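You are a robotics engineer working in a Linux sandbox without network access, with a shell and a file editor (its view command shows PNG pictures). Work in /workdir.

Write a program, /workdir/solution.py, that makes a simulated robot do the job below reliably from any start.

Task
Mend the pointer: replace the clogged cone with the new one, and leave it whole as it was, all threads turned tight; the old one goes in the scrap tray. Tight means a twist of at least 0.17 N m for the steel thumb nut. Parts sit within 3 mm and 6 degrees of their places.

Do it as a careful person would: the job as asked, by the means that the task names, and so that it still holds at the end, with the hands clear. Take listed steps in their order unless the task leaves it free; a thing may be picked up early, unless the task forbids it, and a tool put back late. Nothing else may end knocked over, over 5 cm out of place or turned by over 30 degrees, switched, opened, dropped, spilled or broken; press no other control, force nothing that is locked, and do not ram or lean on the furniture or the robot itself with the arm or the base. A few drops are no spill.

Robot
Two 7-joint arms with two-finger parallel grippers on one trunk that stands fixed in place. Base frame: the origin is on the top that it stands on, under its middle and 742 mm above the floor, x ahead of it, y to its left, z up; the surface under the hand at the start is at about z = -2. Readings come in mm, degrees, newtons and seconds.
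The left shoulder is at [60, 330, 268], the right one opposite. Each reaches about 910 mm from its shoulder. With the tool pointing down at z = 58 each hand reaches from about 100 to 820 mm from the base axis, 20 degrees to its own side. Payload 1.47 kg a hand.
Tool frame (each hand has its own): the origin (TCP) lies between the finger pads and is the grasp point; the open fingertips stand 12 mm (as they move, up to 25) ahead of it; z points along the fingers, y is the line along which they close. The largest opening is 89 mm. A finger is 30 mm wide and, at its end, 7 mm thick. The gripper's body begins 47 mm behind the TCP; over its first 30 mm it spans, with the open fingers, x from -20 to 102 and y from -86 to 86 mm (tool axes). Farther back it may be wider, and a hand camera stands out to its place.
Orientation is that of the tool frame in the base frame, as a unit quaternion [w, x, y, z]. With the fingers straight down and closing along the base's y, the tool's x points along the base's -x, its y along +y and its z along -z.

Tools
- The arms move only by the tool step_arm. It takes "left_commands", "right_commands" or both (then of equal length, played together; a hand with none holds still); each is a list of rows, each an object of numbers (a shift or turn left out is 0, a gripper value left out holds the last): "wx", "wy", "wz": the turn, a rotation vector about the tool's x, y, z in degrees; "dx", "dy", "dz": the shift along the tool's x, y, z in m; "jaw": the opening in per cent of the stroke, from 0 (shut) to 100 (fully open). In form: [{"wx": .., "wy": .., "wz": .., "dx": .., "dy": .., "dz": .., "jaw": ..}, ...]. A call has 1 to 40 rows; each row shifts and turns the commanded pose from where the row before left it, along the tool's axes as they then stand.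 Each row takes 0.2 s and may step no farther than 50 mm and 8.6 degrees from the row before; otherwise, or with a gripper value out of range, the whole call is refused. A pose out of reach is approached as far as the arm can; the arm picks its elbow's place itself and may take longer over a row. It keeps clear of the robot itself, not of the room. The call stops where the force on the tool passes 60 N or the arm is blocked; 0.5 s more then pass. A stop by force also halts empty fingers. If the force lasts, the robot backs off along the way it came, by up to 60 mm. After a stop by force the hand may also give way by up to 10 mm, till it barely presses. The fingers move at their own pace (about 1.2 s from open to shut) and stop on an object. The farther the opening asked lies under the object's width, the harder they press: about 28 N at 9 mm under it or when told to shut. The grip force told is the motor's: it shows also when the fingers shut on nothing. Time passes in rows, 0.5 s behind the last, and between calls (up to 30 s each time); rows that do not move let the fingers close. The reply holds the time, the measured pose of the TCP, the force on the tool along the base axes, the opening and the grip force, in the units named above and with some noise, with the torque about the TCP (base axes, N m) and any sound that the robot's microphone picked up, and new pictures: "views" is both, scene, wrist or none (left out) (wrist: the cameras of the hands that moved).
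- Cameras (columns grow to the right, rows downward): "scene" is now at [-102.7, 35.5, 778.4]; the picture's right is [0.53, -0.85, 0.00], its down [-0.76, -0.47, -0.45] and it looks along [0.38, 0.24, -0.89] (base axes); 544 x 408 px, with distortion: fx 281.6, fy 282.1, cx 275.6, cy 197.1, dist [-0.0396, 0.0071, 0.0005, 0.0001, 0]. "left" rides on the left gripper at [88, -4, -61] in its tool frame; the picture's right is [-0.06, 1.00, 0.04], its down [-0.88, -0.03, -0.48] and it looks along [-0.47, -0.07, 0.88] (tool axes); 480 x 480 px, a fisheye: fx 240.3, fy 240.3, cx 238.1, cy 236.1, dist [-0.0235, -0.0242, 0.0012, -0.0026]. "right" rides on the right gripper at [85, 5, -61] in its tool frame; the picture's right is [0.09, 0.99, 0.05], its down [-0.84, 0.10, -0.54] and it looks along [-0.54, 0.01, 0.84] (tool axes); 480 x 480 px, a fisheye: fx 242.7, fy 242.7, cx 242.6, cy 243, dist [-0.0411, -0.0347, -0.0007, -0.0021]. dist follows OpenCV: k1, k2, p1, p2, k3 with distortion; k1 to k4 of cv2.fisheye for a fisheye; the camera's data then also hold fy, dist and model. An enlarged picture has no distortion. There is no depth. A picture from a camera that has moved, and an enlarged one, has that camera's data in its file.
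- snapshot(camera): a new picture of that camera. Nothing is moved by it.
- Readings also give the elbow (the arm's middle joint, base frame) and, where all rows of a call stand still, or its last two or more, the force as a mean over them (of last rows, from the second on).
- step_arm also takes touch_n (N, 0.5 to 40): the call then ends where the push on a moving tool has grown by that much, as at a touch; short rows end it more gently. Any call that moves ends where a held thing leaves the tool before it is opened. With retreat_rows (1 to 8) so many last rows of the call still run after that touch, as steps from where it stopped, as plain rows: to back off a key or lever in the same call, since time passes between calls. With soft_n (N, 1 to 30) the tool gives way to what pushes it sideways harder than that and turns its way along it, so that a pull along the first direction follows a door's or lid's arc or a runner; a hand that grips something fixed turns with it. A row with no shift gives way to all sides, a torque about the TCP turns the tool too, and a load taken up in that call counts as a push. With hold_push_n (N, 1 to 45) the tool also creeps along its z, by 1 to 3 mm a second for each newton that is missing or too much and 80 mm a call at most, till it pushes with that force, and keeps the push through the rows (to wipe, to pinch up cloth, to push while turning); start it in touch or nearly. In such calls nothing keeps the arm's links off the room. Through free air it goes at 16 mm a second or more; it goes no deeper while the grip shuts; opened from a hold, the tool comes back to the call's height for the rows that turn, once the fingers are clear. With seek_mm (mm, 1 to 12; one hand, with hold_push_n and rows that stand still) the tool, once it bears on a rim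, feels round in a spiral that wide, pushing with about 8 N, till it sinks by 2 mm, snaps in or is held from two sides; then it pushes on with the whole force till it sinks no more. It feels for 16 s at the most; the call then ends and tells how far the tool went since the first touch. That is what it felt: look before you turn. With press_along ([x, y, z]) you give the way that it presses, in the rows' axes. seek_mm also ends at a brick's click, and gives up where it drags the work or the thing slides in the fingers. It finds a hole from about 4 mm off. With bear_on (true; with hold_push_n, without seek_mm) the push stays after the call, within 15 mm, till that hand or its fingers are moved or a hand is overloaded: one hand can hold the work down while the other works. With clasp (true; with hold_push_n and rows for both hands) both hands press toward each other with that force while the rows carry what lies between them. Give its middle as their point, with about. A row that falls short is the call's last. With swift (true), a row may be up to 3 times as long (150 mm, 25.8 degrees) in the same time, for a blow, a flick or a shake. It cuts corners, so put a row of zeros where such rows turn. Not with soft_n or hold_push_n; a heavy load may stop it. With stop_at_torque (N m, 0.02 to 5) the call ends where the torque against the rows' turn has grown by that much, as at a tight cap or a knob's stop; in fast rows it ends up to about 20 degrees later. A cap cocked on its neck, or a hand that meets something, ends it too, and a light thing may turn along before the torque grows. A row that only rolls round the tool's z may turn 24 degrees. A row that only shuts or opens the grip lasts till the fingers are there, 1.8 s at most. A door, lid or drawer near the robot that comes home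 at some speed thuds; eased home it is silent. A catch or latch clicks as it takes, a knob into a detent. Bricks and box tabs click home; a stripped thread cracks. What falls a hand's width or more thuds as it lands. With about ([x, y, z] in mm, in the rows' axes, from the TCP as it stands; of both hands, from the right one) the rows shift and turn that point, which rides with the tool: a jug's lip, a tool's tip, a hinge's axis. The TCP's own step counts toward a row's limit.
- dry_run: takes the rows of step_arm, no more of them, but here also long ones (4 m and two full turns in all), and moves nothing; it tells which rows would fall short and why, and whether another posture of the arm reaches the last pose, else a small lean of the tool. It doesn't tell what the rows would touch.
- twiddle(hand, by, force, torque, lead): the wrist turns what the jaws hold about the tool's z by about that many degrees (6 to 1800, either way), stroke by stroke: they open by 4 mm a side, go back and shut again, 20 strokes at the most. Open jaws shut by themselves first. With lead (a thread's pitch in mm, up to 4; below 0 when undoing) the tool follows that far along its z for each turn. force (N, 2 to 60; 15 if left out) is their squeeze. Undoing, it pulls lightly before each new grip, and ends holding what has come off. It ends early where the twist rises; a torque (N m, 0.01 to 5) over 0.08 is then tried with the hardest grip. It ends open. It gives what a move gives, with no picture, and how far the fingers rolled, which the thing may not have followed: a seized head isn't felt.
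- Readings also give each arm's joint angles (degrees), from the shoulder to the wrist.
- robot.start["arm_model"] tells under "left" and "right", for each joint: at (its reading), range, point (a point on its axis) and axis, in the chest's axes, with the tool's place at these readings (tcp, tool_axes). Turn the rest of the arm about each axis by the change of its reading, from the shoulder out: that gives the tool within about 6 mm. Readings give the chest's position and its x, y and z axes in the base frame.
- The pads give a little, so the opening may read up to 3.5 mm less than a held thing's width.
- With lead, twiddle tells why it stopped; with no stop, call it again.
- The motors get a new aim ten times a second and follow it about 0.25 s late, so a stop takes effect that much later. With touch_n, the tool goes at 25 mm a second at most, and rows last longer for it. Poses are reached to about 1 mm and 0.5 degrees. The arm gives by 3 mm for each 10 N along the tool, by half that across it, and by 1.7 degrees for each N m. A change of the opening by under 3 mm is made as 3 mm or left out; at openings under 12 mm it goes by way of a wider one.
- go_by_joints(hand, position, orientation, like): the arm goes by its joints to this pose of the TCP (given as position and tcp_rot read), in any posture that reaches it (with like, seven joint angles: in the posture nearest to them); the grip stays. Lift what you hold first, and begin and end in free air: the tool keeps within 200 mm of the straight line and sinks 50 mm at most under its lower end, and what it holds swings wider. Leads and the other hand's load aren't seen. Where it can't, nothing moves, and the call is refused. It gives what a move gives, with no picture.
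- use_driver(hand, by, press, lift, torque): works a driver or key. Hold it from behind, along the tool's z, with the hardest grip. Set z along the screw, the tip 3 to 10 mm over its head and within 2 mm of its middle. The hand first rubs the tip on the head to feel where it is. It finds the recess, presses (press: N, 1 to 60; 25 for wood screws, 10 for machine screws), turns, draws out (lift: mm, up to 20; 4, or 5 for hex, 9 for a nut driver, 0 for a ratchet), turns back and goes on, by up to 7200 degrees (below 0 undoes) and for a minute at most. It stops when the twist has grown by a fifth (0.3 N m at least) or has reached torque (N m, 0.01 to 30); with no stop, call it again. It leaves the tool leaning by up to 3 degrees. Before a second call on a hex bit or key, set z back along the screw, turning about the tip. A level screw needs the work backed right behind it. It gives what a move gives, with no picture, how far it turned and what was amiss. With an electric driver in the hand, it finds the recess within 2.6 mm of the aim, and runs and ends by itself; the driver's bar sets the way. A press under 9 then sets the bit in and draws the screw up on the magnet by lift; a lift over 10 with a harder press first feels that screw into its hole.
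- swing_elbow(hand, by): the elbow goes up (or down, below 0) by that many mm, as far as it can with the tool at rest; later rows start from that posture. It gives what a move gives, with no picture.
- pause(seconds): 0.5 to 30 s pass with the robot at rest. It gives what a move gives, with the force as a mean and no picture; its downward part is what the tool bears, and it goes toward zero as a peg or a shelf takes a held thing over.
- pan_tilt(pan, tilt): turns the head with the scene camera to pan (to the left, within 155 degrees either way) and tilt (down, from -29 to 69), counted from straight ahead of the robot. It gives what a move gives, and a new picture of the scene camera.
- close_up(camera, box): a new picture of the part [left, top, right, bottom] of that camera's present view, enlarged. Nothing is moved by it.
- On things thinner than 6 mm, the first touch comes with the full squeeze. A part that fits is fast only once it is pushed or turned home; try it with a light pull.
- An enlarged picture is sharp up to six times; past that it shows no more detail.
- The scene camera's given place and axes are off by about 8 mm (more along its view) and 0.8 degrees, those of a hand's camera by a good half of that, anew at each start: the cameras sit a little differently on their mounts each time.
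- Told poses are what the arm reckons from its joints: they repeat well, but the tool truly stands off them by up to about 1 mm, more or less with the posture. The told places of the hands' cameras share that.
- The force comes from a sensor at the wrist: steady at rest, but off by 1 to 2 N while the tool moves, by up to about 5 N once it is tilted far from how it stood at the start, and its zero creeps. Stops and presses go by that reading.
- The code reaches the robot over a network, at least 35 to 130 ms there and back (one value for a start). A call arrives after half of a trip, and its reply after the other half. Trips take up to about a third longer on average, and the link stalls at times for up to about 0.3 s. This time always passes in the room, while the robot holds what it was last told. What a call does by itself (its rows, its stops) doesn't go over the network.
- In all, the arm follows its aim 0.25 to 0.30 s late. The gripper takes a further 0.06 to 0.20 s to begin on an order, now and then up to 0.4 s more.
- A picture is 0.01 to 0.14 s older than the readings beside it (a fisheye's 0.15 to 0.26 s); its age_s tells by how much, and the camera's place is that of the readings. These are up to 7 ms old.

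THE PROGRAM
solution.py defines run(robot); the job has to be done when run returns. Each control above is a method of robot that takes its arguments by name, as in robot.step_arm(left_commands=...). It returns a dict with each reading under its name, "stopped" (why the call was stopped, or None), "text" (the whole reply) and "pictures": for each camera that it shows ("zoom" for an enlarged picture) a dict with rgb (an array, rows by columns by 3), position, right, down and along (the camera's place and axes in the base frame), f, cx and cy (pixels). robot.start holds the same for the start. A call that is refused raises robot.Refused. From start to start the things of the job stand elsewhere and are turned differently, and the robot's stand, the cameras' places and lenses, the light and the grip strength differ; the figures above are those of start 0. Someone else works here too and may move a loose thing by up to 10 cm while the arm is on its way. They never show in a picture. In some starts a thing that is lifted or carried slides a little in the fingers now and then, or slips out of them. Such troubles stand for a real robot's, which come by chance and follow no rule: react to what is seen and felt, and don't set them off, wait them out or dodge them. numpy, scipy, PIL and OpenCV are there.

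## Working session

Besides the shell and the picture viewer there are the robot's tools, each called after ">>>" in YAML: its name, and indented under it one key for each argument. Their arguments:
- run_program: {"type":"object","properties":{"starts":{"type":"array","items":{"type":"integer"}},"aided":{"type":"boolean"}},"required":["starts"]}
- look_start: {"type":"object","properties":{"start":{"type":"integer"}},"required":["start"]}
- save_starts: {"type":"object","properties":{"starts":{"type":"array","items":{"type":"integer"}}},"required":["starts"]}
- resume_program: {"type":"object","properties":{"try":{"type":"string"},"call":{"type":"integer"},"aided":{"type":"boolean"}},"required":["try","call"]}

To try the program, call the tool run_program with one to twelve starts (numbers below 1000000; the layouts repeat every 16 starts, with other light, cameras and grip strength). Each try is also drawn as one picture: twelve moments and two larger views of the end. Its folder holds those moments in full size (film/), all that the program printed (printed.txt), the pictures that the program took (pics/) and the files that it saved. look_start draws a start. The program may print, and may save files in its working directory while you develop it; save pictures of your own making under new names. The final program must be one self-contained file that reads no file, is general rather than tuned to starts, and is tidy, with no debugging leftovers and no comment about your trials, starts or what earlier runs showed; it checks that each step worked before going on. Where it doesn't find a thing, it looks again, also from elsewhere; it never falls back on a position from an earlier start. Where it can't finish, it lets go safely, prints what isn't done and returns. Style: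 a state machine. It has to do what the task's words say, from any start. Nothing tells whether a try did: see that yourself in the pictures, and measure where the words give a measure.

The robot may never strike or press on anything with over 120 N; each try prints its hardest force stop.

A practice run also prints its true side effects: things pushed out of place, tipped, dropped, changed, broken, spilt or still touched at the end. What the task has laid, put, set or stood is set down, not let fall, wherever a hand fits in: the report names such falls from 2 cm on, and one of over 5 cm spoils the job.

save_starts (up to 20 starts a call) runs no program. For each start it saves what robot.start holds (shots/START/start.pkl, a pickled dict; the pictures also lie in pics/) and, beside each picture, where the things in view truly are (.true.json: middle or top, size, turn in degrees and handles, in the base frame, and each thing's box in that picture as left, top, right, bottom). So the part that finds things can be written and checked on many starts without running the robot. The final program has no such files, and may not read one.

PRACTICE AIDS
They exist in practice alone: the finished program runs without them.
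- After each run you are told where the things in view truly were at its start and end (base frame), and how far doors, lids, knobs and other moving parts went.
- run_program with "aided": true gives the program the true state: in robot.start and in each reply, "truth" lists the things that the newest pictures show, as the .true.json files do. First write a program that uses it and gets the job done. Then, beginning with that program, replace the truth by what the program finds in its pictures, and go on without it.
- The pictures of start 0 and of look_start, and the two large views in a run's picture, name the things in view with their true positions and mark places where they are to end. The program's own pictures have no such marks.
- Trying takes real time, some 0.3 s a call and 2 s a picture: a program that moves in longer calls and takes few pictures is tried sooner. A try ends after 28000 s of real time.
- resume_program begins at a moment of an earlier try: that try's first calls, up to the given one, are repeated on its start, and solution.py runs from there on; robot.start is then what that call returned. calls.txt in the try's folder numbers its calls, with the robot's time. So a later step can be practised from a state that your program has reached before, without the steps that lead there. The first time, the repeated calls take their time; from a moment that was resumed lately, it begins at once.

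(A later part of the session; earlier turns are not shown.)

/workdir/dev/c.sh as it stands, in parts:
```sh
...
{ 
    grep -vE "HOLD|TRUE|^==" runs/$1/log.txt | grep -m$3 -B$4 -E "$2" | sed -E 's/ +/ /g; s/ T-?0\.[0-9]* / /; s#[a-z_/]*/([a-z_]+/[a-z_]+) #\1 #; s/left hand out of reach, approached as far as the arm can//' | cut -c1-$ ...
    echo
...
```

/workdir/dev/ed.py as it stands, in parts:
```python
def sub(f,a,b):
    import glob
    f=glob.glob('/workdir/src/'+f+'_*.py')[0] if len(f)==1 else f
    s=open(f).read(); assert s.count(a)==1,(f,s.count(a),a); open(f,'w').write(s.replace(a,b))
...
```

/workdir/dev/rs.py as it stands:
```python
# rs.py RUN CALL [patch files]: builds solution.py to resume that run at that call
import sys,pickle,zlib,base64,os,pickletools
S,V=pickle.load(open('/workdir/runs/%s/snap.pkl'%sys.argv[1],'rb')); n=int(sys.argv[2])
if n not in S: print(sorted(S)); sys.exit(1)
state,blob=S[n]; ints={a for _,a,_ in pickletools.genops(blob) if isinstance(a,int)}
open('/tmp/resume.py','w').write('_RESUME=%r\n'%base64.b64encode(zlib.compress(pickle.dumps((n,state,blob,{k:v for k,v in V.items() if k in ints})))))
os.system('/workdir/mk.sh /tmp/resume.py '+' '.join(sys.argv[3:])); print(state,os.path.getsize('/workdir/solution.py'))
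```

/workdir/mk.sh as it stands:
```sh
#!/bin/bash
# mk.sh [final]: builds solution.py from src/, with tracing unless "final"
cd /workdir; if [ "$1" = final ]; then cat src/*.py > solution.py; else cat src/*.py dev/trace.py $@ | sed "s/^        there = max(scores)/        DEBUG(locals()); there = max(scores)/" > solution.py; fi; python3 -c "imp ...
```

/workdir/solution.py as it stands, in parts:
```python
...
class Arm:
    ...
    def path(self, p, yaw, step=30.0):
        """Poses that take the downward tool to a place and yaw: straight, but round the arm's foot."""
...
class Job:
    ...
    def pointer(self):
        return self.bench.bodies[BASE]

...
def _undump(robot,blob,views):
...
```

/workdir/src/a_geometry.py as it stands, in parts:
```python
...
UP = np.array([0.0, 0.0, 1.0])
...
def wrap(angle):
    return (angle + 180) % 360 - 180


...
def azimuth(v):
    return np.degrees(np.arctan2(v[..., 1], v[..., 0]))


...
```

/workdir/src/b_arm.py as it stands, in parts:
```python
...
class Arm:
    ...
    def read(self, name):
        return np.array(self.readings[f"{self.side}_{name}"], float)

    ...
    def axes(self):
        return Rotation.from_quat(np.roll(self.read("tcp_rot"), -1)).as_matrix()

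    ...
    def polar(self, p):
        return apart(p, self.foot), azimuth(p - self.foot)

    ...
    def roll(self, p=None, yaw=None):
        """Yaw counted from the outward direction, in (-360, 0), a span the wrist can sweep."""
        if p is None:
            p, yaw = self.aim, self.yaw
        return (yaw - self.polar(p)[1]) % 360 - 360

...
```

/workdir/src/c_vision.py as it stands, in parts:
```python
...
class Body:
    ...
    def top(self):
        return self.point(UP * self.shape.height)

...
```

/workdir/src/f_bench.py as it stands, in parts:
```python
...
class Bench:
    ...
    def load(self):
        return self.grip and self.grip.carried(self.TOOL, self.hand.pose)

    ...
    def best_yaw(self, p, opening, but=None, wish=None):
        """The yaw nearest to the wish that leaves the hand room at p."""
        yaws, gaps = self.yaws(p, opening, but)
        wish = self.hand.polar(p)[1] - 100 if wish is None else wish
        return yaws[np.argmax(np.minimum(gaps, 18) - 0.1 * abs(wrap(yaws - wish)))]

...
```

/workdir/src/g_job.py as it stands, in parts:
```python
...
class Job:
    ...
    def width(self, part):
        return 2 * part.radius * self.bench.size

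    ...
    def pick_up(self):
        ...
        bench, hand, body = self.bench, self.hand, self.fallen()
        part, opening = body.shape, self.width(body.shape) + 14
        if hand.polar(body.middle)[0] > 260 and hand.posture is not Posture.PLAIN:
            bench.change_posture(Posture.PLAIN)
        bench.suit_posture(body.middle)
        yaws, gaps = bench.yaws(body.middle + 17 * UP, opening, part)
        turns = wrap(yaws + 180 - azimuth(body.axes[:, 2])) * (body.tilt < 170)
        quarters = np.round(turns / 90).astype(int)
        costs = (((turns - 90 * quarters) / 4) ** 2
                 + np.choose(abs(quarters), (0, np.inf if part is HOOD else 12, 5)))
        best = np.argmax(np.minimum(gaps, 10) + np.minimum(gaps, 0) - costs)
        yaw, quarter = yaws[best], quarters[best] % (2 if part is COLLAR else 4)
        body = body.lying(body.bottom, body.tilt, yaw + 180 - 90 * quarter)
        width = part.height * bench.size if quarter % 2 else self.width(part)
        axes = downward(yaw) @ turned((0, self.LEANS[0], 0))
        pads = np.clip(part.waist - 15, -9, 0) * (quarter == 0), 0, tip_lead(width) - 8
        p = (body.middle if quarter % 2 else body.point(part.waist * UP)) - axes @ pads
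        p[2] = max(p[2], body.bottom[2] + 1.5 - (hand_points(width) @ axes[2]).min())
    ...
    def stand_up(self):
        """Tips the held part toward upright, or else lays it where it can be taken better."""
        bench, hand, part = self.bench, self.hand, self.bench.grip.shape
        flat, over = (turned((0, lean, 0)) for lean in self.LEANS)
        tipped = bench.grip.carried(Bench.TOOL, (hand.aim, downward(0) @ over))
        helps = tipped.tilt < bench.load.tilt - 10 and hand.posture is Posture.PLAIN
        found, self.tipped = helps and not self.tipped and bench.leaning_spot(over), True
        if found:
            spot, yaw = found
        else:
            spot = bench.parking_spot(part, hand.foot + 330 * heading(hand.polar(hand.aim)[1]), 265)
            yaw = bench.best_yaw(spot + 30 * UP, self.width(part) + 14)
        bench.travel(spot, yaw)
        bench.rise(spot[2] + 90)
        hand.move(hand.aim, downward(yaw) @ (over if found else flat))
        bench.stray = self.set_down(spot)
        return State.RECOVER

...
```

View /workdir/runs/062_start168/film.png

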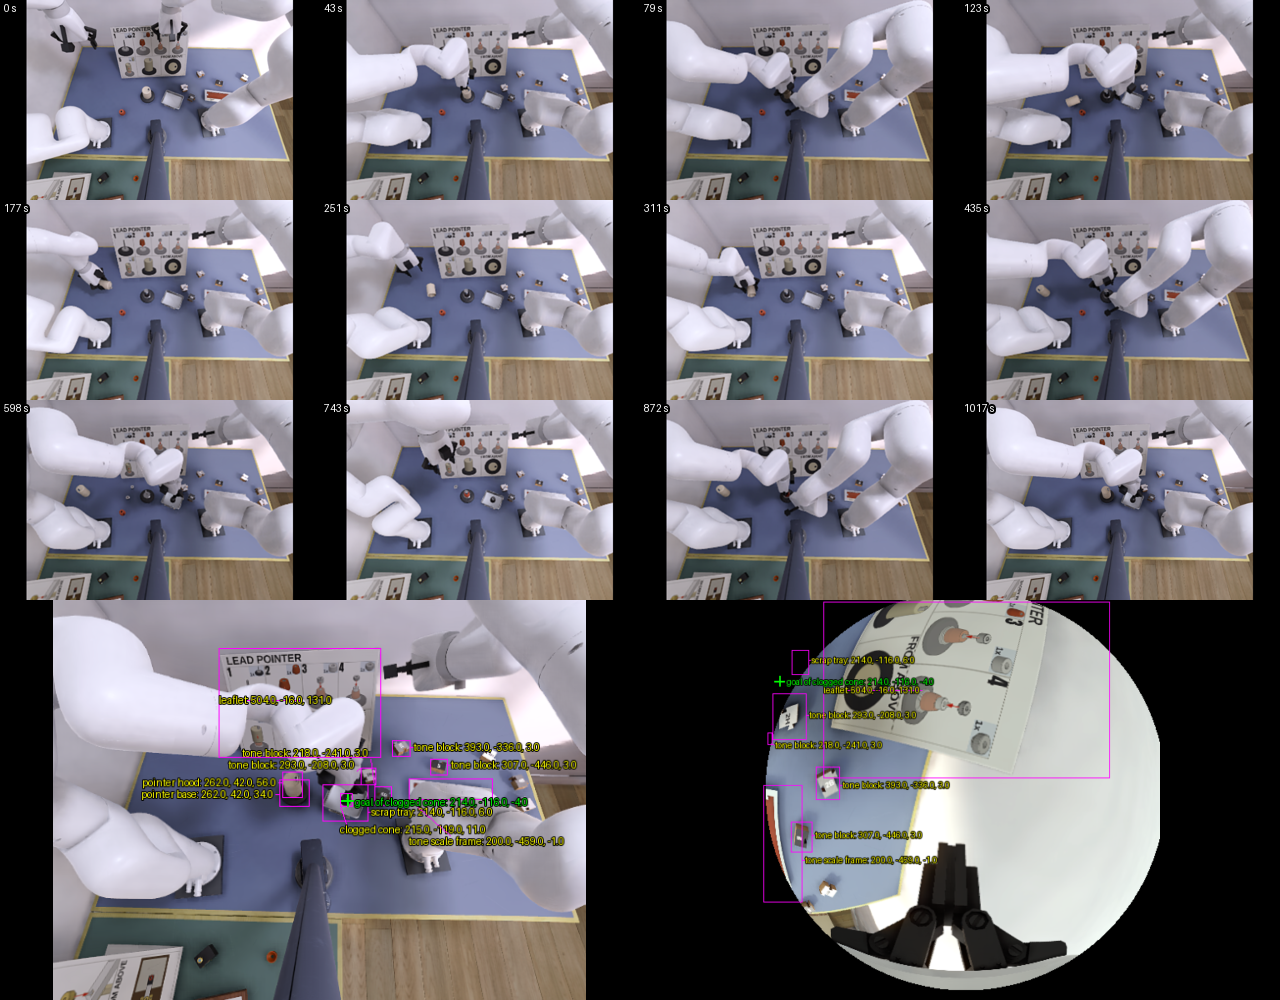

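```bash
cd /workdir && J=1 dev/l 062_start168 '^226 ' 50 200 XXX
```

```text
226 t379 l undo_nut [260.1 40.1 94.4] y-93.5 F [-0.1 2.7 1. ] T-0.02 w23.4 J [ 55 -9 0 151 0 37 142 325] 
 HOLD [227.6 10. 32.5] F [-1.1 -8.5 33.4] Jr [ 27 5 42 158 -137 34 70]
 TRUE clamp collar [260.0, 40.0, 57.0] -106.0 0 [50.0, 63.0]
 TRUE steel thumb nut [260.0, 40.0, 72.0] 157.0 0 [64.0, 79.0]
227 t390 l undo_nut [260.1 40. 94.9] y-93.3 F [ 1.2 2.1 -0.1] T-0.02 w24.1 J [ 55 -9 0 151 0 37 142 325] 
 HOLD [227.5 10. 32.5] F [-1.2 -8.3 33.2] Jr [ 27 5 42 158 -137 34 70]
 TRUE steel thumb nut [260.0, 40.0, 73.0] 60.0 0 [65.0, 80.0]
228 t400 l undo_nut [260.2 40.3 96.3] y-93.3 F [-0.7 3.4 1.5] T-0.03 w24.1 J [ 55 -9 0 151 0 38 142 326] 
 HOLD [227.5 10. 32.4] F [-1.2 -8. 33.1] Jr [ 27 5 42 158 -137 34 70]
 TRUE clamp collar [260.0, 40.0, 56.0] -106.0 0 [49.0, 63.0]
 TRUE steel thumb nut [260.0, 40.0, 73.0] -39.0 0 [66.0, 81.0]
229 t406 l undo_nut [260.5 39.9 97.1] y-183.4 F [ 0.9 0. -0.2] T-0.01 w23.4 J [ 61 -9 -5 151 -1 38 53 329] stopped in row 16 (right hand): the force on the tool passed its limit at 60 N (the readings 
 HOLD [226.5 9.6 33.1] F [-0.6 -2. 3.2] Jr [ 27 5 42 158 -137 34 70]
 TRUE steel thumb nut [260.0, 40.0, 74.0] 44.0 0 [66.0, 81.0]
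 TRUE clogged cone [259.0, 40.0, 35.0] -106.0 0 [20.0, 49.0]
!! TROUBLE the left hand was stopped: stopped in row 16 (right hand): the force on the tool passed its limit at 60 N (the readings are from after the stop); the commanded pose is now the measured one
== recover 229
230 t407 l recover [260.4 39.9 97.1] y-183.3 F [ 0.9 0.2 -0.2] T0.00 w23.4 J [ 61 -9 -5 151 -1 38 53 329] 
 HOLD [226.5 9.6 33. ] F [-0.9 -1.9 2.7] Jr [ 27 5 42 158 -137 34 70]
231 t409 l recover/set_jaws [260.4 39.9 97.1] y-183.3 F [ 0.1 -0.3 -0.3] T-0.01 w29.7 J [ 61 -9 -5 151 -1 38 53 329] 
 HOLD [226.6 9.6 33. ] F [-0.9 -1.6 2.9] Jr [ 27 5 42 158 -137 34 70]
232 t410 l rise/move [260.3 39.2 147.6] y-183.3 F [-0.1 -0.2 -0.5] T-0.01 w29.7 J [ 60 -16 -4 147 -1 48 53 359] 
 HOLD [226.6 9.6 33. ] F [-1. -1.8 2.9] Jr [ 27 5 42 158 -137 34 70]
233 t411 l recover/move [260.2 39.2 147.4] y-183.3 F [ 0. -0.2 -0.5] T-0.01 w29.7 J [ 60 -16 -4 147 -1 48 53 359] 
 HOLD [226.6 9.7 33. ] F [-0.8 -1.7 2.7] Jr [ 27 5 42 158 -137 34 70]
234 t413 r withdraw/move [235.6 16.6 66.3] y-48.7 F [-0.6 -0.2 -0.2] T-0.02 w0.0 J [ 26 -3 41 157 -134 24 67 -289] 
 TRUE clamp collar [260.0, 41.0, 57.0] -106.0 0 [50.0, 64.0]
 TRUE clogged cone [260.0, 41.0, 35.0] -106.0 0 [20.0, 50.0]
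235 t416 r recover/withdraw [197.6 -73.5 210.1] y-28.4 F [ 0.2 -0.5 -1. ] T0.03 w0.0 J [ 43 -46 0 163 -146 -23 44 -452] 
236 t418 r go/take_posture [ 395.3 -271.3 335.7] y-80.1 F [ 0. 0. -0.5] T0.00 w0.0 J [ -14 -37 9 135 -154 -39 62 -287] 
== plan 236
== undo_nut 236
237 t420 l sweep/glide [260.2 39.1 147.3] y-155.2 F [ 0. -0.3 -0.5] T-0.01 w69.6 J [ 55 -15 0 147 0 48 80 355] 
 238 fit look_at pointer [260.6 40.51 -7.41] d [ 0.16 -0.24 0. ] size 0.968 tilt 0.0 sup 0.61 agree 0.73
239 t422 r go/take_posture [198.8 -73.5 210.3] y-28.5 F [ 0.4 -0.5 -0.5] T0.05 w0.0 J [ 40 -46 0 164 -142 -24 39 -444] 
241 t423 r apply/move [206.9 -6.7 153.6] y-48.4 F [-0.6 -0.5 -0.6] T-0.01 w0.0 J [ 15 -39 46 159 -117 -11 56 -336] 
242 t424 r apply/move [214.4 0. 68.7] y-48.4 F [-0.3 -0.2 -0.6] T0.00 w0.0 J [ 28 -9 42 160 -131 20 68 -301] 
243 t426 r apply/feel_to [222.2 7. 37.3] y-48.4 F [-0.2 -0.3 -0.3] T0.02 w0.0 J [ 27 2 42 158 -135 30 68 -275] 
244 t429 r hold_base/apply [227.7 11.1 37.9] y-48.4 F [ 0.2 -0.3 -0.5] T0.03 w0.0 J [ 26 3 41 157 -135 30 67 -273] 
245 t431 r apply/feel_to [227.6 11.2 33.2] y-48.5 F [ 0.5 -0.4 1. ] T0.05 w0.0 J [ 26 5 41 157 -136 31 68 -270] TOUCH
 TRUE clamp collar [260.0, 41.0, 56.0] -106.0 0 [49.0, 63.0]
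246 t435 r hold_base/apply [226.5 10. 31. ] y-48.4 F [-0.2 -7.6 33.1] T0.05 w2.4 J [ 27 5 42 158 -137 35 69 -267] 
247 t436 l sweep/glide [260.2 40.2 147.5] y-138.3 F [-0.1 -0.1 -0.4] T-0.02 w42.3 J [ 53 -16 2 147 0 48 96 353] 
 HOLD [226.5 10. 31. ] F [-0.2 -7.9 33.6] Jr [ 27 5 42 158 -137 35 69]
 248 fit look_at pointer [260.4 40.55 -7.41] d [-0.2 0.04 0. ] size 0.968 tilt 0.0 sup 0.68 agree 0.75
249 t438 l straddle/move [259.8 40.5 127.2] y-138.3 F [-0.1 -0.3 -0.4] T-0.01 w42.3 J [ 52 -13 2 149 0 44 96 343] 
 HOLD [226.5 10. 30.9] F [-0.2 -7.8 33.4] Jr [ 27 5 42 158 -137 35 69]
 250 fit look_at pointer [260.55 40.43 -7.41] d [ 0.15 -0.12 0. ] size 0.968 tilt 0.0 sup 0.63 agree 0.75
251 t439 l straddle/move [259.7 40.1 116.9] y-138.3 F [ 0.1 -0.3 -0.3] T-0.01 w42.3 J [ 52 -12 2 150 0 42 96 337] 
 HOLD [226.5 10. 30.9] F [-0.3 -7.8 33.3] Jr [ 27 5 42 158 -137 35 69]
```

```bash
cd /workdir && cat dev/ed.py && python3 - <<'E'
exec(open('dev/ed.py').read())
sub('g','''        costs = (((turns - 90 * quarters) / 4) ** 2
''','''        wound = hand.roll(body.middle, yaws) < -230       # so far round, the elbow swings out
        costs = (((turns - 90 * quarters) / 4) ** 2 + 14 * wound
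''')
sub('g','''            yaw = bench.best_yaw(spot + 30 * UP, self.width(part) + 14)
''','''            turn = wrap(azimuth(bench.load.axes[:, 2]) - hand.yaw - 170) - 10     # to the next grip
            yaw = bench.best_yaw(spot + 30 * UP, self.width(part) + 14,
                                 wish=hand.polar(spot)[1] - 110 - turn / 2)
''')
E
python3 dev/rs.py 061_start168 68
```

```text
def sub(f,a,b):
    import glob
    f=glob.glob('/workdir/src/'+f+'_*.py')[0] if len(f)==1 else f
    s=open(f).read(); assert s.count(a)==1,(f,s.count(a),a); open(f,'w').write(s.replace(a,b))
def between(f,a,b,new):
    import glob
    f=glob.glob('/workdir/src/'+f+'_*.py')[0] if len(f)==1 else f
    s=open(f).read(); assert s.count(a)==1,(f,s.count(a),a); i=s.index(a); j=s.index(b,i+len(a)); open(f,'w').write(s[:i]+new+s[j:])
1961 solution.py
plan 2288964
```

>>> resume_program:
  try: "061_start168"
  call: 68
  aided: true

```text
start 168: the program ran to its end; ended at 933 s after 455 calls; force stops 0; side effects: pressed on wally- with the arm or base; picture: runs/063_start168/film.png
truly, at the start (base frame, mm): new cone middle [165.0, 199.0, 7.0], turned -40.0 degrees; pointer hood middle [260.0, 39.0, 56.0], turned -106.0 degrees; scrap tray top [214.0, -116.0, -4.0], turned -118.0 degrees; leaflet middle [504.0, -16.0, 131.0], turned -93.0 degrees; tone block middle [293.0, -208.0, 3.0], turned -81.0 degrees; tone block middle [393.0, -336.0, 3.0], turned 21.0 degrees; pointer base middle [260.0, 39.0, 34.0], turned -106.0 degrees; scrap tray middle [214.0, -116.0, 6.0], turned -118.0 degrees; tone block middle [218.0, -241.0, 3.0], turned -122.0 degrees
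truly, at the end (base frame, mm): new cone middle [263.0, 43.0, 35.0], turned -49.0 degrees; pointer hood middle [262.0, 43.0, 56.0], turned -104.0 degrees; clogged cone middle [215.0, -118.0, 11.0], turned -125.0 degrees; scrap tray top [214.0, -116.0, -4.0], turned -118.0 degrees; scrap tray middle [214.0, -116.0, 6.0], turned -118.0 degrees; pointer base middle [262.0, 43.0, 34.0], turned -107.0 degrees; tone block middle [293.0, -208.0, 3.0], turned -81.0 degrees; tone block middle [218.0, -241.0, 3.0], turned -122.0 degrees; leaflet middle [504.0, -16.0, 131.0], turned -93.0 degrees; tone block middle [393.0, -336.0, 3.0], turned 21.0 degrees; tone block middle [307.0, -446.0, 3.0], turned 155.0 degrees; tone scale frame middle [200.0, -459.0, -1.0], turned -103.0 degrees
The nut is tightened with 0.33 N m.
FETCH: the hood is no longer under the hand
FETCH: the hood is not seen at its place
FETCH: the left hand was stopped: stopped in row 35 (left hand): the arm was blocked (forearm on something outside); the commanded pose is now the measured one
FETCH: the left hand was stopped: stopped in row 37 (left hand): the arm was blocked (forearm on something outside); the commanded pose is now the measured one
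The pointer is mended, and the clogged cone is in the scrap tray.
```

```bash
cd /workdir && n=$(grep -n '== tighten' runs/063_start168/log.txt | tail -1 | cut -d: -f1); tail -n +$n runs/063_start168/log.txt | awk '/== fetch/{f=1} f' | sed -E 's/ +/ /g; s#[a-z_/]*/([a-z_]+/[a-z_]+) #\1 #; s/ F \[[^]]*\] T[-0-9.]*//' | cut -c1-170 | head -70; grep -E '^==' runs/063_start168/log.txt | grep -v plan | tr '\n' ' '
```

```text
== fetch 434
435 t780 l sweep/glide [407.5 354.5 148.4] y-96.1 w70.7 J [ 18 -18 -22 148 -9 49 87 364] 
 436 fit look_at hood [409.65 353.39 -7.41] d [ 0. -0.05 0. ] size 0.968 tilt 0.0 sup 1.00 agree 0.96
437 t783 l sweep/glide [408.5 353.1 148.3] y-8.8 w70.7 J [ 4 -17 -7 148 -3 48 169 340] 
 438 fit look_at hood [409.41 353.32 -7.41] d [-0.24 -0.08 0. ] size 0.968 tilt 0.0 sup 0.94 agree 0.93
439 t785 l straddle/move [408.5 354.2 112.1] y-8.8 w70.7 J [ 4 -12 -8 150 -2 41 169 337] 
 TRUE pointer hood [356.0, 280.0, 36.0] 26.0 0 [-8.0, 79.0]
 440 fit look_at hood [406.88 357.42 -7.41] d [0.46 0.1 0. ] size 0.968 tilt 0.0 sup 0.04 agree 0.01
!! TROUBLE the hood is no longer under the hand
== recover 440
441 t786 l recover [408.5 354.1 112.3] y-8.8 w70.7 J [ 4 -12 -8 150 -2 41 169 337] 
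442 t787 l recover/set_jaws [408.5 354.1 112.3] y-8.8 w76.6 J [ 4 -12 -8 150 -2 41 169 337] 
443 t788 l rise/move [408.9 354.1 147.8] y-8.9 w76.6 J [ 6 -17 -10 148 -3 48 170 343] 
444 t790 l recover/move [408.8 354.1 147.6] y-8.8 w76.6 J [ 6 -16 -10 148 -3 48 170 343] 
== plan 444
== fetch 444
445 t793 l sweep/glide [408.9 354.1 147.7] y-96.0 w70.7 J [ 19 -18 -22 148 -9 49 87 363] 
 446 fit look_at hood [395.45 348.62 -7.41] d [0.04 0.3 0. ] size 0.968 tilt 0.0 sup 0.07 agree 0.06
!! TROUBLE the hood is not seen at its place
== recover 446
447 t794 l recover [408.8 354.1 147.5] y-96.0 w70.7 J [ 19 -18 -22 148 -9 49 87 363] 
448 t795 l recover/set_jaws [408.8 354.1 147.5] y-96.0 w76.6 J [ 19 -18 -22 148 -9 49 87 363] 
449 t796 l recover/move [408.8 354.1 147.5] y-96.0 w76.6 J [ 19 -18 -22 148 -9 49 87 363] 
== plan 449
== find 449
450 t798 l sweep/glide [369.3 350.8 147.7] y-65.9 w69.6 J [ 11 -26 -15 155 -8 50 117 360] 
452 t802 l sweep/glide [369.3 350.7 147.8] y-146.1 w69.6 J [ 27 -29 -31 154 -18 52 45 402] 
 examine hood [409.41 353.32 -7.41] NO score 0.26 sup 0.16 pres 0.00 red 0 tilt 90 alt 0.20/0
454 t805 l sweep/glide [227.7 81.3 334.7] y-146.1 w69.6 J [ 43 -35 8 130 4 84 84 412] 
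456 t808 l sweep/glide [338.6 217.9 334.6] y-112.0 w69.6 J [ 27 -34 -4 130 -2 84 92 390] 
458 t809 l sweep/glide [357.8 297.8 335.2] y-96.2 w69.6 J [ 20 -35 -10 130 -6 84 96 384] 
460 t811 l sweep/glide [353.2 392.2 334.7] y-77.9 w69.6 J [ 12 -37 -16 130 -10 85 101 374] 
462 t814 l sweep/glide [315.8 286.1 188. ] y-79.6 w69.6 J [ 16 -42 -6 158 -4 63 114 381] 
463 t816 l sweep/glide [315.6 286.6 147.7] y-79.5 w69.6 J [ 16 -38 -6 163 -5 54 114 375] 
465 t819 l sweep/glide [315.3 286.5 147.4] y-159.7 w69.6 J [ 32 -41 -24 163 -18 56 45 432] 
 examine hood [355. 280. -7.41] [356.52 280.44 29.8 ] toward 0 score 1.95 sup 0.99 pres 1.00 red 0 tilt 0 alt 0.48/90
== plan 466
== fetch 466
467 t822 l sweep/glide [356.9 280.5 147.5] y-109.5 w69.6 J [ 25 -28 -15 156 -9 51 87 382] 
 468 fit look_at hood [356.39 280.1 -7.41] d [-0.13 -0.34 0. ] size 0.968 tilt 0.0 sup 1.00 agree 0.96
469 t831 l sweep/glide [357.3 285.7 146.2] y26.5 w69.6 J [ 66 -46 -55 153 -41 64 -111 521] stopped in row 35 (left hand): the arm was blocked (forearm on something outsid
!! TROUBLE the left hand was stopped: stopped in row 35 (left hand): the arm was blocked (forearm on something outside); the commanded pose is now the measured one
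== recover 469
470 t832 l recover [357.3 285.5 146.3] y26.5 w69.6 J [ 66 -46 -55 153 -41 64 -111 521] 
471 t833 l recover/set_jaws [357.3 285.6 146.3] y26.5 w75.6 J [ 66 -46 -55 153 -41 64 -111 521] 
472 t834 l rise/move [357.2 285.5 147.4] y26.5 w75.6 J [ 66 -46 -54 153 -41 64 -111 521] 
473 t835 l recover/move [356.9 285.5 147.3] y26.5 w75.6 J [ 65 -46 -54 154 -41 64 -111 523] 
== plan 473
== fetch 473
474 t842 l sweep/glide [356.4 279.7 147.6] y-109.5 w70.3 J [ 22 -28 -13 156 -7 51 86 377] 
 475 fit look_at hood [356.56 280.21 -7.41] d [0.17 0.11 0. ] size 0.968 tilt 0.0 sup 0.96 agree 0.96
476 t852 l sweep/glide [358. 285.4 147.2] y7.1 w70.3 J [ 66 -45 -54 153 -41 64 -130 520] stopped in row 37 (left hand): the arm was blocked (forearm on something outside)
!! TROUBLE the left hand was stopped: stopped in row 37 (left hand): the arm was blocked (forearm on something outside); the commanded pose is now the measured one
== recover 476
477 t852 l recover [358. 285.3 147.3] y7.1 w70.3 J [ 66 -45 -54 153 -41 64 -130 520] 
478 t854 l recover/set_jaws [358. 285.3 147.2] y7.1 w76.3 J [ 66 -45 -54 153 -41 64 -130 520] 
479 t855 l recover/move [357.9 285.4 147.1] y7.1 w76.3 J [ 65 -46 -55 153 -41 64 -130 522] 
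== plan 479
== fetch 479
480 t863 l sweep/glide [356.8 280.6 147.4] y-109.5 w70.3 J [ 19 -27 -10 156 -6 50 84 368] 
 481 fit look_at hood [356.32 280.12 -7.41] d [-0.24 -0.09 0. ] size 0.968 tilt 0.0 sup 0.96 agree 0.95
482 t871 l sweep/glide [356.4 280.3 147. ] y2.2 w70.3 J [ 66 -47 -55 154 -41 64 -134 525] 
 483 fit look_at hood [356.21 280.75 -7.41] d [-0.11 -0.38 0. ] size 0.968 tilt 0.0 sup 0.95 agree 0.93
484 t872 l straddle/move [356.1 281.1 111.7] y2.3 w70.3 J [ 68 -42 -61 157 -45 56 -133 514] 
 485 fit look_at hood [356.45 280.46 -7.41] d [ 0.24 -0.28 0. ] size 0.968 tilt 0.0 sup 0.97 agree 0.95
486 t874 l straddle/move [356.8 280.9 102.2] y2.3 w70.3 J [ 68 -41 -62 157 -46 54 -133 509] 
487 t876 l straddle/feel_to [355.8 281. 60.9] y2.3 w70.3 J [ 74 -33 -72 159 -49 43 -132 484] 
488 t878 l shut_on/set_jaws [355.9 281.1 61.1] y2.3 w52.1 J [ 74 -33 -72 159 -49 43 -132 484] 
 489 fit clasp hood [356.65 280.93 -7.41] d [ 0.23 -0.19 0. ] size 0.971 tilt 0.0 sup 0.96 agree 0.89
== plan 489
== find 68 == pick_up 100 == stand_up 108 == recover 114 == find 118 == pick_up 139 == stand_up 151 == recover 159 == find 163 == undo_nut 167 == lift_off 200 == park 211 == lift_off 219 == park 229 == lift_off 237 == scrap 247 == find 254 == fetch 259 == park 271 == fetch 279 == set_on 291 == fetch 305 == set_on 318 == fetch 330 == set_on 339 == tighten 352 == fetch 434 == recover 440 == fetch 444 == recover 446 == find 449 == fetch 466 == recover 469 == fetch 473 == recover 476 == fetch 479 == set_on 489 == press_hood 500 == check 514 
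```

```bash
cd /workdir && cat src/e_table.py && cat > dev/elb.py <<'E'
import sys,re,glob
for d in sorted(sum((glob.glob('/workdir/runs/%s_*'%p) for p in sys.argv[1:]),[])):
    best={}; st=''
    for l in open(d+'/log.txt'):
        if l.startswith('=='): st=l.split()[1]
        m=re.match(r'(\d+) t\d+ l .* \[ *([-\d.]+) +([-\d.]+) +([-\d.]+) *\] y([-\d.]+) .* J \[([^]]*)\]',l)
        if m:
            J=[int(x) for x in m[6].split()]; k='P' if abs(J[4])<90 else 'R' if J[2]>20 else 'L'
            if J[7]>best.get(k,(0,))[0]: best[k]=(J[7],st,m[1])
    n=int(d.split('start')[1]); print(d.split('/')[-1],'L%d'%(n%16),*(k+':%d/%s/%s'%best[k] for k in sorted(best)))
E
python3 dev/elb.py 057 058 059 061; grep -l swing_elbow runs/*/calls.txt | head
```

```text
# ---------------------------------------------------------------- the table

class Table:
    """A map made from wide views: where the table is bare, and where tall things or walls rise."""

    CELL, CORNER, COUNT = 5.0, np.array([-250.0, -450.0]), (230, 300)

    def __init__(self, views, z):
        self.views, self.z = views, z
        grid = self.CORNER + self.CELL * np.moveaxis(np.indices(self.COUNT), 0, -1)
        self.cells = np.dstack([grid, np.full(self.COUNT, z)])
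        patches, _ = ndimage.label(np.any([v.pick(v.bare, v.project(self.cells)) for v in views], 0))
        if not patches.any():
            raise Trouble("the table is not seen")
        bare = patches == np.bincount(patches[patches > 0]).argmax()
        top = np.zeros(self.COUNT, np.uint8)
        cv2.fillConvexPoly(top, cv2.convexHull(cv2.findNonZero(np.uint8(bare))), 1)
        self.room = self.depth(bare)
        self.to_wall = self.depth(top > 0)
        self.to_tall = self.depth(bare | (self.depth(self.room > -75) > 95))

    def depth(self, mask):
        """How deep each cell lies inside the mask; below zero outside it."""
        return self.CELL * (ndimage.distance_transform_edt(mask) - ndimage.distance_transform_edt(~mask))

    def at(self, layer, points):
        index = np.moveaxis((points[..., :2] - self.CORNER) / self.CELL, -1, 0)
        return ndimage.map_coordinates(layer, index.reshape(2, -1), order=1,
                                       mode="nearest").reshape(index.shape[1:])

    def likeness(self, body, places):
        """How much each place looks like the body standing free on the table (0 to 1)."""
        def bare_share(margin):
            ring = body.point(body.shape.ring(margin)) - body.place
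            return (self.at(self.room, places[:, None] + ring) > 0).mean(1)

        alone = np.minimum(bare_share(18) / 0.6, 1)
        if body.shape is not TRAY:      # whose floor may mirror the table's colour
            alone *= np.minimum(1.4 - bare_share(-10), 1)
        return alone * agreement(body, self.views, places, 4.0)

    def blueness(self, patches):
        """For each patch of points, the least blueness that a view shows there."""
        return np.min([np.median(view.pick((view.blue - view.level) * view.clear, view.project(patches)),
                                 axis=-1) for view in self.views], axis=0)
057_start113 L1 L:558/fetch/333 P:412/measure/15
057_start115 L3 L:383/find/179 P:413/fetch/187 R:465/check/407
057_start120 L8 L:440/park/180 P:493/survey/1
057_start122 L10 L:541/find/329 P:412/measure/15
057_start124 L12 L:536/fetch/181 P:417/park/130 R:591/fetch/376
058_start113 L1 L:591/slide_back/386 P:412/measure/15
058_start128 L0 P:413/measure/15 R:581/fetch/356
058_start133 L5 L:567/tighten/319 P:413/measure/15
058_start134 L6 P:404/park/168
058_start135 L7 L:427/fetch/239 P:445/fetch/266 R:534/find/213
058_start139 L11 L:521/fetch/254 P:432/check/424 R:500/find/198
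058_start141 L13 L:576/find/304 P:412/measure/15
058_start143 L15 L:475/find/182 P:464/fetch/265 R:503/find/255
059_start146 L2 P:413/fetch/335 R:499/find/230
059_start147 L3 P:399/find/221
059_start148 L4 P:395/park/135
059_start152 L8 L:439/park/180 P:412/fetch/163
059_start153 L9 L:593/fetch/294 P:413/measure/15
059_start154 L10 L:558/fetch/308 P:410/measure/15
059_start156 L12 L:531/fetch/181 P:410/lift_off/151 R:594/fetch/342
059_start158 L14 P:375/survey/12
061_start160 L0 P:487/pick_up/217 R:580/fetch/481
061_start162 L2 P:377/survey/12
061_start167 L7 L:427/fetch/222 P:446/fetch/258 R:444/fetch/225
061_start168 L8 L:508/find/231 P:521/recover/152 R:514/recover/337
061_start171 L11 L:551/fetch/257 P:433/check/415 R:441/lift_off/174
061_start173 L13 L:563/fetch/395 P:431/find/154
runs/016_start0/calls.txt
runs/016_start5/calls.txt
```

```bash
cd /workdir && grep -n -B1 -A1 swing_elbow runs/016_start0/calls.txt | cut -c1-200 | head; grep -n -i -A3 'swing' runs/016_start0/printed.txt | cut -c1-220 | head -30; cat > dev/edge.py <<'E'
import sys,glob,pickle,types
sys.path.insert(0,'/workdir')
import solution as S, numpy as np
sys.modules['__main__'].__dict__.update({k:v for k,v in S.__dict__.items() if k[0]!='_' })
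for d in sorted(sum((glob.glob('/workdir/runs/%s_*'%p) for p in sys.argv[1:]),[])):
    SN,V=pickle.load(open(d+'/snap.pkl','rb')); n=sorted(SN)[2]
    job=S._undump(types.SimpleNamespace(start={}),SN[n][1],V); t=job.bench.table
    c=t.cells[t.to_wall>0]; print(d.split('/')[-1],'L%d'%(int(d.split('start')[1])%16),'edge',c[:,1].max(),'at x',c[c[:,1].argmax(),0],'ptr',job.pointer.place[:2].round())
E
./mk.sh; python3 dev/edge.py 057 058 059
```

```text
44-44 43.1 s step_arm
45:45 44.0 s swing_elbow
46-46 46.5 s step_arm
15:swing 44.0 [ 0.2 -0.2  0.4] [ 42.5 -13.4 -25.  139.9 172.8 -52.8 -90.6]
16- 268.2]
17-chest axes: [[1.0, 0.0, 0.0], [0.0, 1.0, 0.0], [0.0, 0.0, 1.0]]
18-head pan, tilt: [25.1, 61.9]
1960 solution.py
057_start113 L1 edge 710.0 at x 325.0 ptr [250. 342.]
057_start115 L3 edge 670.0 at x 390.0 ptr [307. 186.]
057_start120 L8 edge 600.0 at x -15.0 ptr [261.  39.]
057_start122 L10 edge 675.0 at x 305.0 ptr [250. 393.]
057_start124 L12 edge 705.0 at x 425.0 ptr [281. 449.]
058_start113 L1 edge 710.0 at x 325.0 ptr [249. 343.]
058_start128 L0 edge 670.0 at x 345.0 ptr [285. 278.]
058_start133 L5 edge 720.0 at x 300.0 ptr [250. 355.]
058_start134 L6 edge 715.0 at x 390.0 ptr [357. 413.]
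058_start135 L7 edge 625.0 at x 170.0 ptr [304.  74.]
058_start139 L11 edge 635.0 at x 335.0 ptr [188. 185.]
058_start141 L13 edge 670.0 at x 325.0 ptr [302. 323.]
058_start143 L15 edge 690.0 at x 355.0 ptr [327. 312.]
059_start146 L2 edge 660.0 at x 315.0 ptr [368. 259.]
059_start147 L3 edge 710.0 at x 340.0 ptr [307. 186.]
059_start148 L4 edge 680.0 at x 315.0 ptr [344. 375.]
059_start152 L8 edge 595.0 at x 75.0 ptr [260.  38.]
059_start153 L9 edge 725.0 at x 345.0 ptr [306. 378.]
059_start154 L10 edge 650.0 at x 435.0 ptr [250. 394.]
059_start156 L12 edge 695.0 at x 390.0 ptr [281. 449.]
059_start158 L14 edge 710.0 at x 435.0 ptr [412. 354.]
```

```bash
cd /workdir && cat > solution.py <<'E'
import numpy as np
def run(robot):
    def show(r,t): print(t,r['t'],r['left_position'],np.round(r['left_joint angles']).astype(int),np.round(r['left_elbow']).astype(int),r.get('stopped'),'OOR' if 'out of reach' in r['text'] else '')
    show(robot.start,'start')
    for i in range(4):
        try: r=robot.swing_elbow(hand='left',by=30); show(r,'swing')
        except robot.Refused as e: print(e); break
    print([l for l in r['text'].split('\n') if not l.startswith(('left_','right_','chest','head'))])
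    for rows in ([{'dz':-0.005}]*2,[{'dz':0.005}]*2,[{'wz':7}]*4,[{'wz':-7}]*4):
        show(robot.step_arm(left_commands=rows+[{}]),'move')
E
```

```text
(no output)
```

>>> resume_program:
  try: "062_start168"
  call: 126

```text
start 168: the program ran to its end; ended at 206 s after 8 calls; force stops 0; side effects: none; picture: runs/064_start168/film.png
truly, at the start (base frame, mm): new cone middle [165.0, 199.0, 7.0], turned -40.0 degrees; pointer hood middle [260.0, 39.0, 56.0], turned -106.0 degrees; scrap tray top [214.0, -116.0, -4.0], turned -118.0 degrees; leaflet middle [504.0, -16.0, 131.0], turned -93.0 degrees; tone block middle [293.0, -208.0, 3.0], turned -81.0 degrees; tone block middle [393.0, -336.0, 3.0], turned 21.0 degrees; pointer base middle [260.0, 39.0, 34.0], turned -106.0 degrees; scrap tray middle [214.0, -116.0, 6.0], turned -118.0 degrees; tone block middle [218.0, -241.0, 3.0], turned -122.0 degrees
truly, at the end (base frame, mm): new cone middle [163.0, 199.0, 7.0], turned -39.0 degrees; clamp collar middle [260.0, 40.0, 57.0], turned -106.0 degrees; steel thumb nut middle [260.0, 40.0, 71.0], turned -106.0 degrees; pointer hood middle [333.0, 294.0, 18.0], turned 164.0 degrees; clogged cone middle [260.0, 40.0, 35.0], turned -106.0 degrees; scrap tray top [214.0, -116.0, -4.0], turned -118.0 degrees; pointer base middle [260.0, 40.0, 34.0], turned -106.0 degrees; tone block middle [393.0, -336.0, 3.0], turned 21.0 degrees; tone block middle [293.0, -208.0, 3.0], turned -81.0 degrees; leaflet middle [504.0, -16.0, 131.0], turned -93.0 degrees; tone block middle [218.0, -241.0, 3.0], turned -122.0 degrees; tone block middle [307.0, -446.0, 3.0], turned 155.0 degrees; scrap tray middle [214.0, -116.0, 6.0], turned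 -118.0 degrees; tone scale frame middle [200.0, -459.0, -1.0], turned -103.0 degrees
start 195.3 [295.7, 303.4, 147.4] [ 99 -47 -65 147 133 -66 -90] [139 519 484] None 
swing 196.3 [295.6, 303.5, 147.1] [ 94 -38 -65 145 140 -60 -98] [119 489 512] None 
swing 197.4 [295.7, 303.7, 147.0] [  86  -28  -62  144  149  -55 -110] [ 98 451 537] None 
swing 198.8 [295.8, 303.8, 147.0] [  52  -12  -40  141  170  -49 -137] [ 72 369 563] None 
swing 199.8 [295.7, 303.7, 147.2] [  52  -12  -40  141  170  -49 -137] [ 72 369 563] None OOR
['t: 199.8', 'left hand out of reach, approached as far as the arm can: row 1']
move 201.0 [295.8, 303.8, 157.6] [  52  -14  -39  141  169  -50 -136] [ 67 374 562] None 
move 202.2 [295.3, 303.7, 147.2] [  52  -12  -40  141  169  -48 -137] [ 72 370 563] None 
move 203.8 [295.5, 303.3, 147.2] [  68  -17  -52  142  163  -50 -156] [ 79 396 558] None 
move 205.5 [295.5, 303.6, 146.9] [  67  -16  -52  142  163  -50 -129] [ 78 394 558] None
```

>>> resume_program:
  try: "058_start135"
  call: 213

```text
start 135: the program ran to its end; ended at 391 s after 8 calls; force stops 0; side effects: none; picture: runs/065_start135/film.png
truly, at the start (base frame, mm): new cone middle [168.0, 189.0, 10.0], turned -133.0 degrees; pointer hood middle [304.0, 74.0, 62.0], turned -103.0 degrees; scrap tray top [324.0, 287.0, -2.0], turned 82.0 degrees; leaflet middle [569.0, 85.0, 136.0], turned -94.0 degrees; pointer base middle [304.0, 74.0, 39.0], turned -103.0 degrees; scrap tray middle [324.0, 287.0, 7.0], turned 82.0 degrees; tone block middle [337.0, -134.0, 6.0], turned -112.0 degrees; tone block middle [244.0, -134.0, 6.0], turned -38.0 degrees; tone block middle [400.0, -256.0, 6.0], turned 33.0 degrees
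truly, at the end (base frame, mm): new cone middle [159.0, 187.0, 10.0], turned -129.0 degrees; clamp collar middle [186.0, 90.0, 2.0], turned -119.0 degrees; steel thumb nut middle [291.0, -45.0, 2.0], turned 137.0 degrees; pointer hood middle [381.0, 165.0, 41.0], turned -104.0 degrees; clogged cone middle [325.0, 285.0, 14.0], turned -66.0 degrees; scrap tray top [324.0, 287.0, -2.0], turned 82.0 degrees; scrap tray middle [324.0, 287.0, 7.0], turned 82.0 degrees; pointer base middle [304.0, 75.0, 39.0], turned -103.0 degrees; tone block middle [400.0, -256.0, 6.0], turned 33.0 degrees; leaflet middle [569.0, 85.0, 136.0], turned -94.0 degrees; tone block middle [425.0, -387.0, 6.0], turned 172.0 degrees; tone block middle [337.0, -134.0, 6.0], turned -112.0 degrees; tone scale frame middle [294.0, -430.0, 2.0], turned -97.0 degrees; tone block middle [244.0, -134.0, 6.0], turned -38.0 degrees; tone block middle [403.0, -480.0, 6.0], turned -63.0 degrees
start 381.2 [286.7, 291.9, 149.7] [-74  55 116 149 130 -72 -84] [166 535 456] None 
swing 382.1 [286.8, 291.9, 149.7] [-80  46 116 147 135 -66 -91] [142 512 489] None 
swing 383.1 [286.8, 291.9, 149.8] [ -85   38  117  146  142  -60 -100] [120 485 515] None 
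swing 384.2 [286.7, 292.0, 149.8] [ -96   26  122  144  153  -54 -114] [ 93 438 543] None 
swing 385.4 [286.9, 292.0, 149.8] [-114   17  133  143  164  -50 -130] [ 74 392 559] None 
['t: 385.4']
move 386.5 [286.7, 292.1, 160.1] [-114   18  134  142  163  -52 -128] [ 71 399 557] None 
move 387.7 [287.2, 291.9, 149.4] [-113   17  132  143  164  -50 -129] [ 75 394 558] None 
move 389.3 [286.5, 291.6, 149.6] [ -97   26  122  144  152  -54 -142] [ 92 439 543] None 
move 390.9 [287.5, 291.3, 149.7] [-104   21  126  143  158  -52 -122] [ 83 414 553] None
```

>>> resume_program:
  try: "058_start141"
  call: 304

```text
start 141: the program ran to its end; ended at 553 s after 8 calls; force stops 0; side effects: none; picture: runs/066_start141/film.png
truly, at the start (base frame, mm): new cone middle [184.0, 437.0, 12.0], turned 109.0 degrees; pointer hood middle [302.0, 324.0, 65.0], turned -101.0 degrees; scrap tray top [273.0, 182.0, 0.0], turned -91.0 degrees; tone block middle [389.0, 57.0, 7.0], turned -152.0 degrees; tone block middle [385.0, -65.0, 7.0], turned -9.0 degrees; tone block middle [282.0, 39.0, 7.0], turned -78.0 degrees; leaflet middle [575.0, 415.0, 120.0], turned -88.0 degrees; tone block middle [430.0, -134.0, 7.0], turned -173.0 degrees; scrap tray middle [273.0, 182.0, 9.0], turned -91.0 degrees; pointer base middle [302.0, 324.0, 41.0], turned -101.0 degrees; tone scale frame middle [269.0, -157.0, 3.0], turned -103.0 degrees; tone block middle [386.0, -315.0, 7.0], turned -126.0 degrees
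truly, at the end (base frame, mm): new cone middle [303.0, 326.0, 42.0], turned 84.0 degrees; steel thumb nut middle [303.0, 325.0, 81.0], turned 68.0 degrees; pointer hood middle [439.0, 397.0, 43.0], turned -99.0 degrees; clogged cone middle [274.0, 180.0, 16.0], turned -135.0 degrees; scrap tray top [273.0, 182.0, 0.0], turned -91.0 degrees; pointer base middle [303.0, 325.0, 41.0], turned -102.0 degrees; leaflet middle [575.0, 415.0, 120.0], turned -88.0 degrees; scrap tray middle [273.0, 182.0, 9.0], turned -91.0 degrees; tone block middle [386.0, -315.0, 7.0], turned -126.0 degrees; tone block middle [351.0, -398.0, 7.0], turned -98.0 degrees; tone block middle [430.0, -134.0, 7.0], turned -173.0 degrees; tone block middle [248.0, -348.0, 7.0], turned -14.0 degrees; tone scale frame middle [269.0, -157.0, 3.0], turned -103.0 degrees; tone block middle [385.0, -65.0, 7.0], turned -9.0 degrees; tone block middle [389.0, 57.0, 7.0], turned -152.0 degrees; tone block middle [282.0, 39.0, 7.0], turned -78.0 degrees
start 543.5 [312.2, 421.6, 151.3] [ 84 -60 -70 142 124 -77 -82] [ 85 577 432] None 
swing 544.4 [312.1, 421.7, 151.2] [ 82 -53 -71 141 128 -72 -86] [ 77 558 458] None 
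swing 545.5 [312.2, 421.6, 151.2] [ 78 -44 -72 140 134 -66 -94] [ 70 528 490] None 
swing 546.5 [312.1, 421.7, 151.1] [  75  -36  -73  138  140  -60 -102] [ 67 496 515] None 
swing 547.6 [312.0, 421.6, 151.2] [  68  -23  -73  136  153  -54 -117] [ 69 441 544] None 
['t: 547.6']
move 548.8 [312.2, 421.9, 161.5] [  66  -24  -71  135  153  -56 -116] [ 64 444 543] None 
move 549.9 [312.1, 422.6, 151.0] [  68  -22  -74  136  154  -54 -118] [ 70 439 545] None 
move 551.5 [312.3, 421.2, 151.1] [  72  -30  -73  138  145  -57 -136] [ 67 473 529] None 
move 553.1 [312.0, 421.5, 151.6] [  68  -23  -73  136  153  -54 -117] [ 69 440 544] None
```

```bash
cd /workdir && ./mk.sh && cat > dev/elb2.py <<'E'
import sys,re,glob
for d in sorted(sum((glob.glob('/workdir/runs/%s_*'%p) for p in sys.argv[1:]),[])):
    st=''; g=400; out=[]; top=[]
    for l in open(d+'/log.txt'):
        if l.startswith('=='): st=l.split()[1]
        m=re.match(r'(\d+) t\d+ l (\S+) \[ *([-\d.]+) +([-\d.]+) +([-\d.]+) *\] y([-\d.]+) .* J \[([^]]*)\]',l)
        if m:
            J=[int(x) for x in m[7].split()]
            if 'glide' in m[2] or 'posture' in m[2]: g=J[7]
            elif int(m[1])>5: out.append((J[7]-g,J[7],st,m[1])); top.append((J[7],g,st,m[1]))
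    print(d.split('/')[-1],max(out),max(top))
E
python3 dev/elb2.py 057 058 059
```

```text
1960 solution.py
057_start113 (98, 422, 'park', '233') (558, 532, 'fetch', '334')
057_start115 (36, 281, 'park', '140') (409, 412, 'set_on', '202')
057_start120 (24, 259, 'find', '157') (440, 421, 'park', '180')
057_start122 (50, 413, 'find', '156') (526, 482, 'tighten', '318')
057_start124 (79, 586, 'tighten', '364') (591, 578, 'fetch', '377')
058_start113 (99, 424, 'park', '149') (591, 555, 'slide_back', '386')
058_start128 (39, 536, 'tighten', '338') (581, 580, 'fetch', '358')
058_start133 (99, 408, 'find', '184') (567, 527, 'tighten', '323')
058_start134 (96, 357, 'fetch', '197') (404, 354, 'park', '168')
058_start135 (67, 406, 'park', '237') (433, 433, 'recover', '197')
058_start139 (77, 448, 'fetch', '238') (508, 521, 'fetch', '256')
058_start141 (68, 417, 'park', '138') (567, 567, 'recover', '301')
058_start143 (43, 369, 'fetch', '214') (454, 454, 'recover', '240')
059_start146 (46, 479, 'tighten', '316') (479, 433, 'tighten', '316')
059_start147 (43, 374, 'fetch', '190') (374, 331, 'fetch', '190')
059_start148 (84, 328, 'fetch', '227') (395, 351, 'park', '135')
059_start152 (26, 267, 'find', '157') (439, 428, 'park', '180')
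059_start153 (47, 473, 'lift_off', '103') (593, 579, 'fetch', '295')
059_start154 (86, 412, 'park', '137') (558, 548, 'fetch', '308')
059_start156 (80, 563, 'tighten', '317') (594, 582, 'fetch', '343')
059_start158 (65, 347, 'fetch', '165') (354, 335, 'fetch', '308')
```

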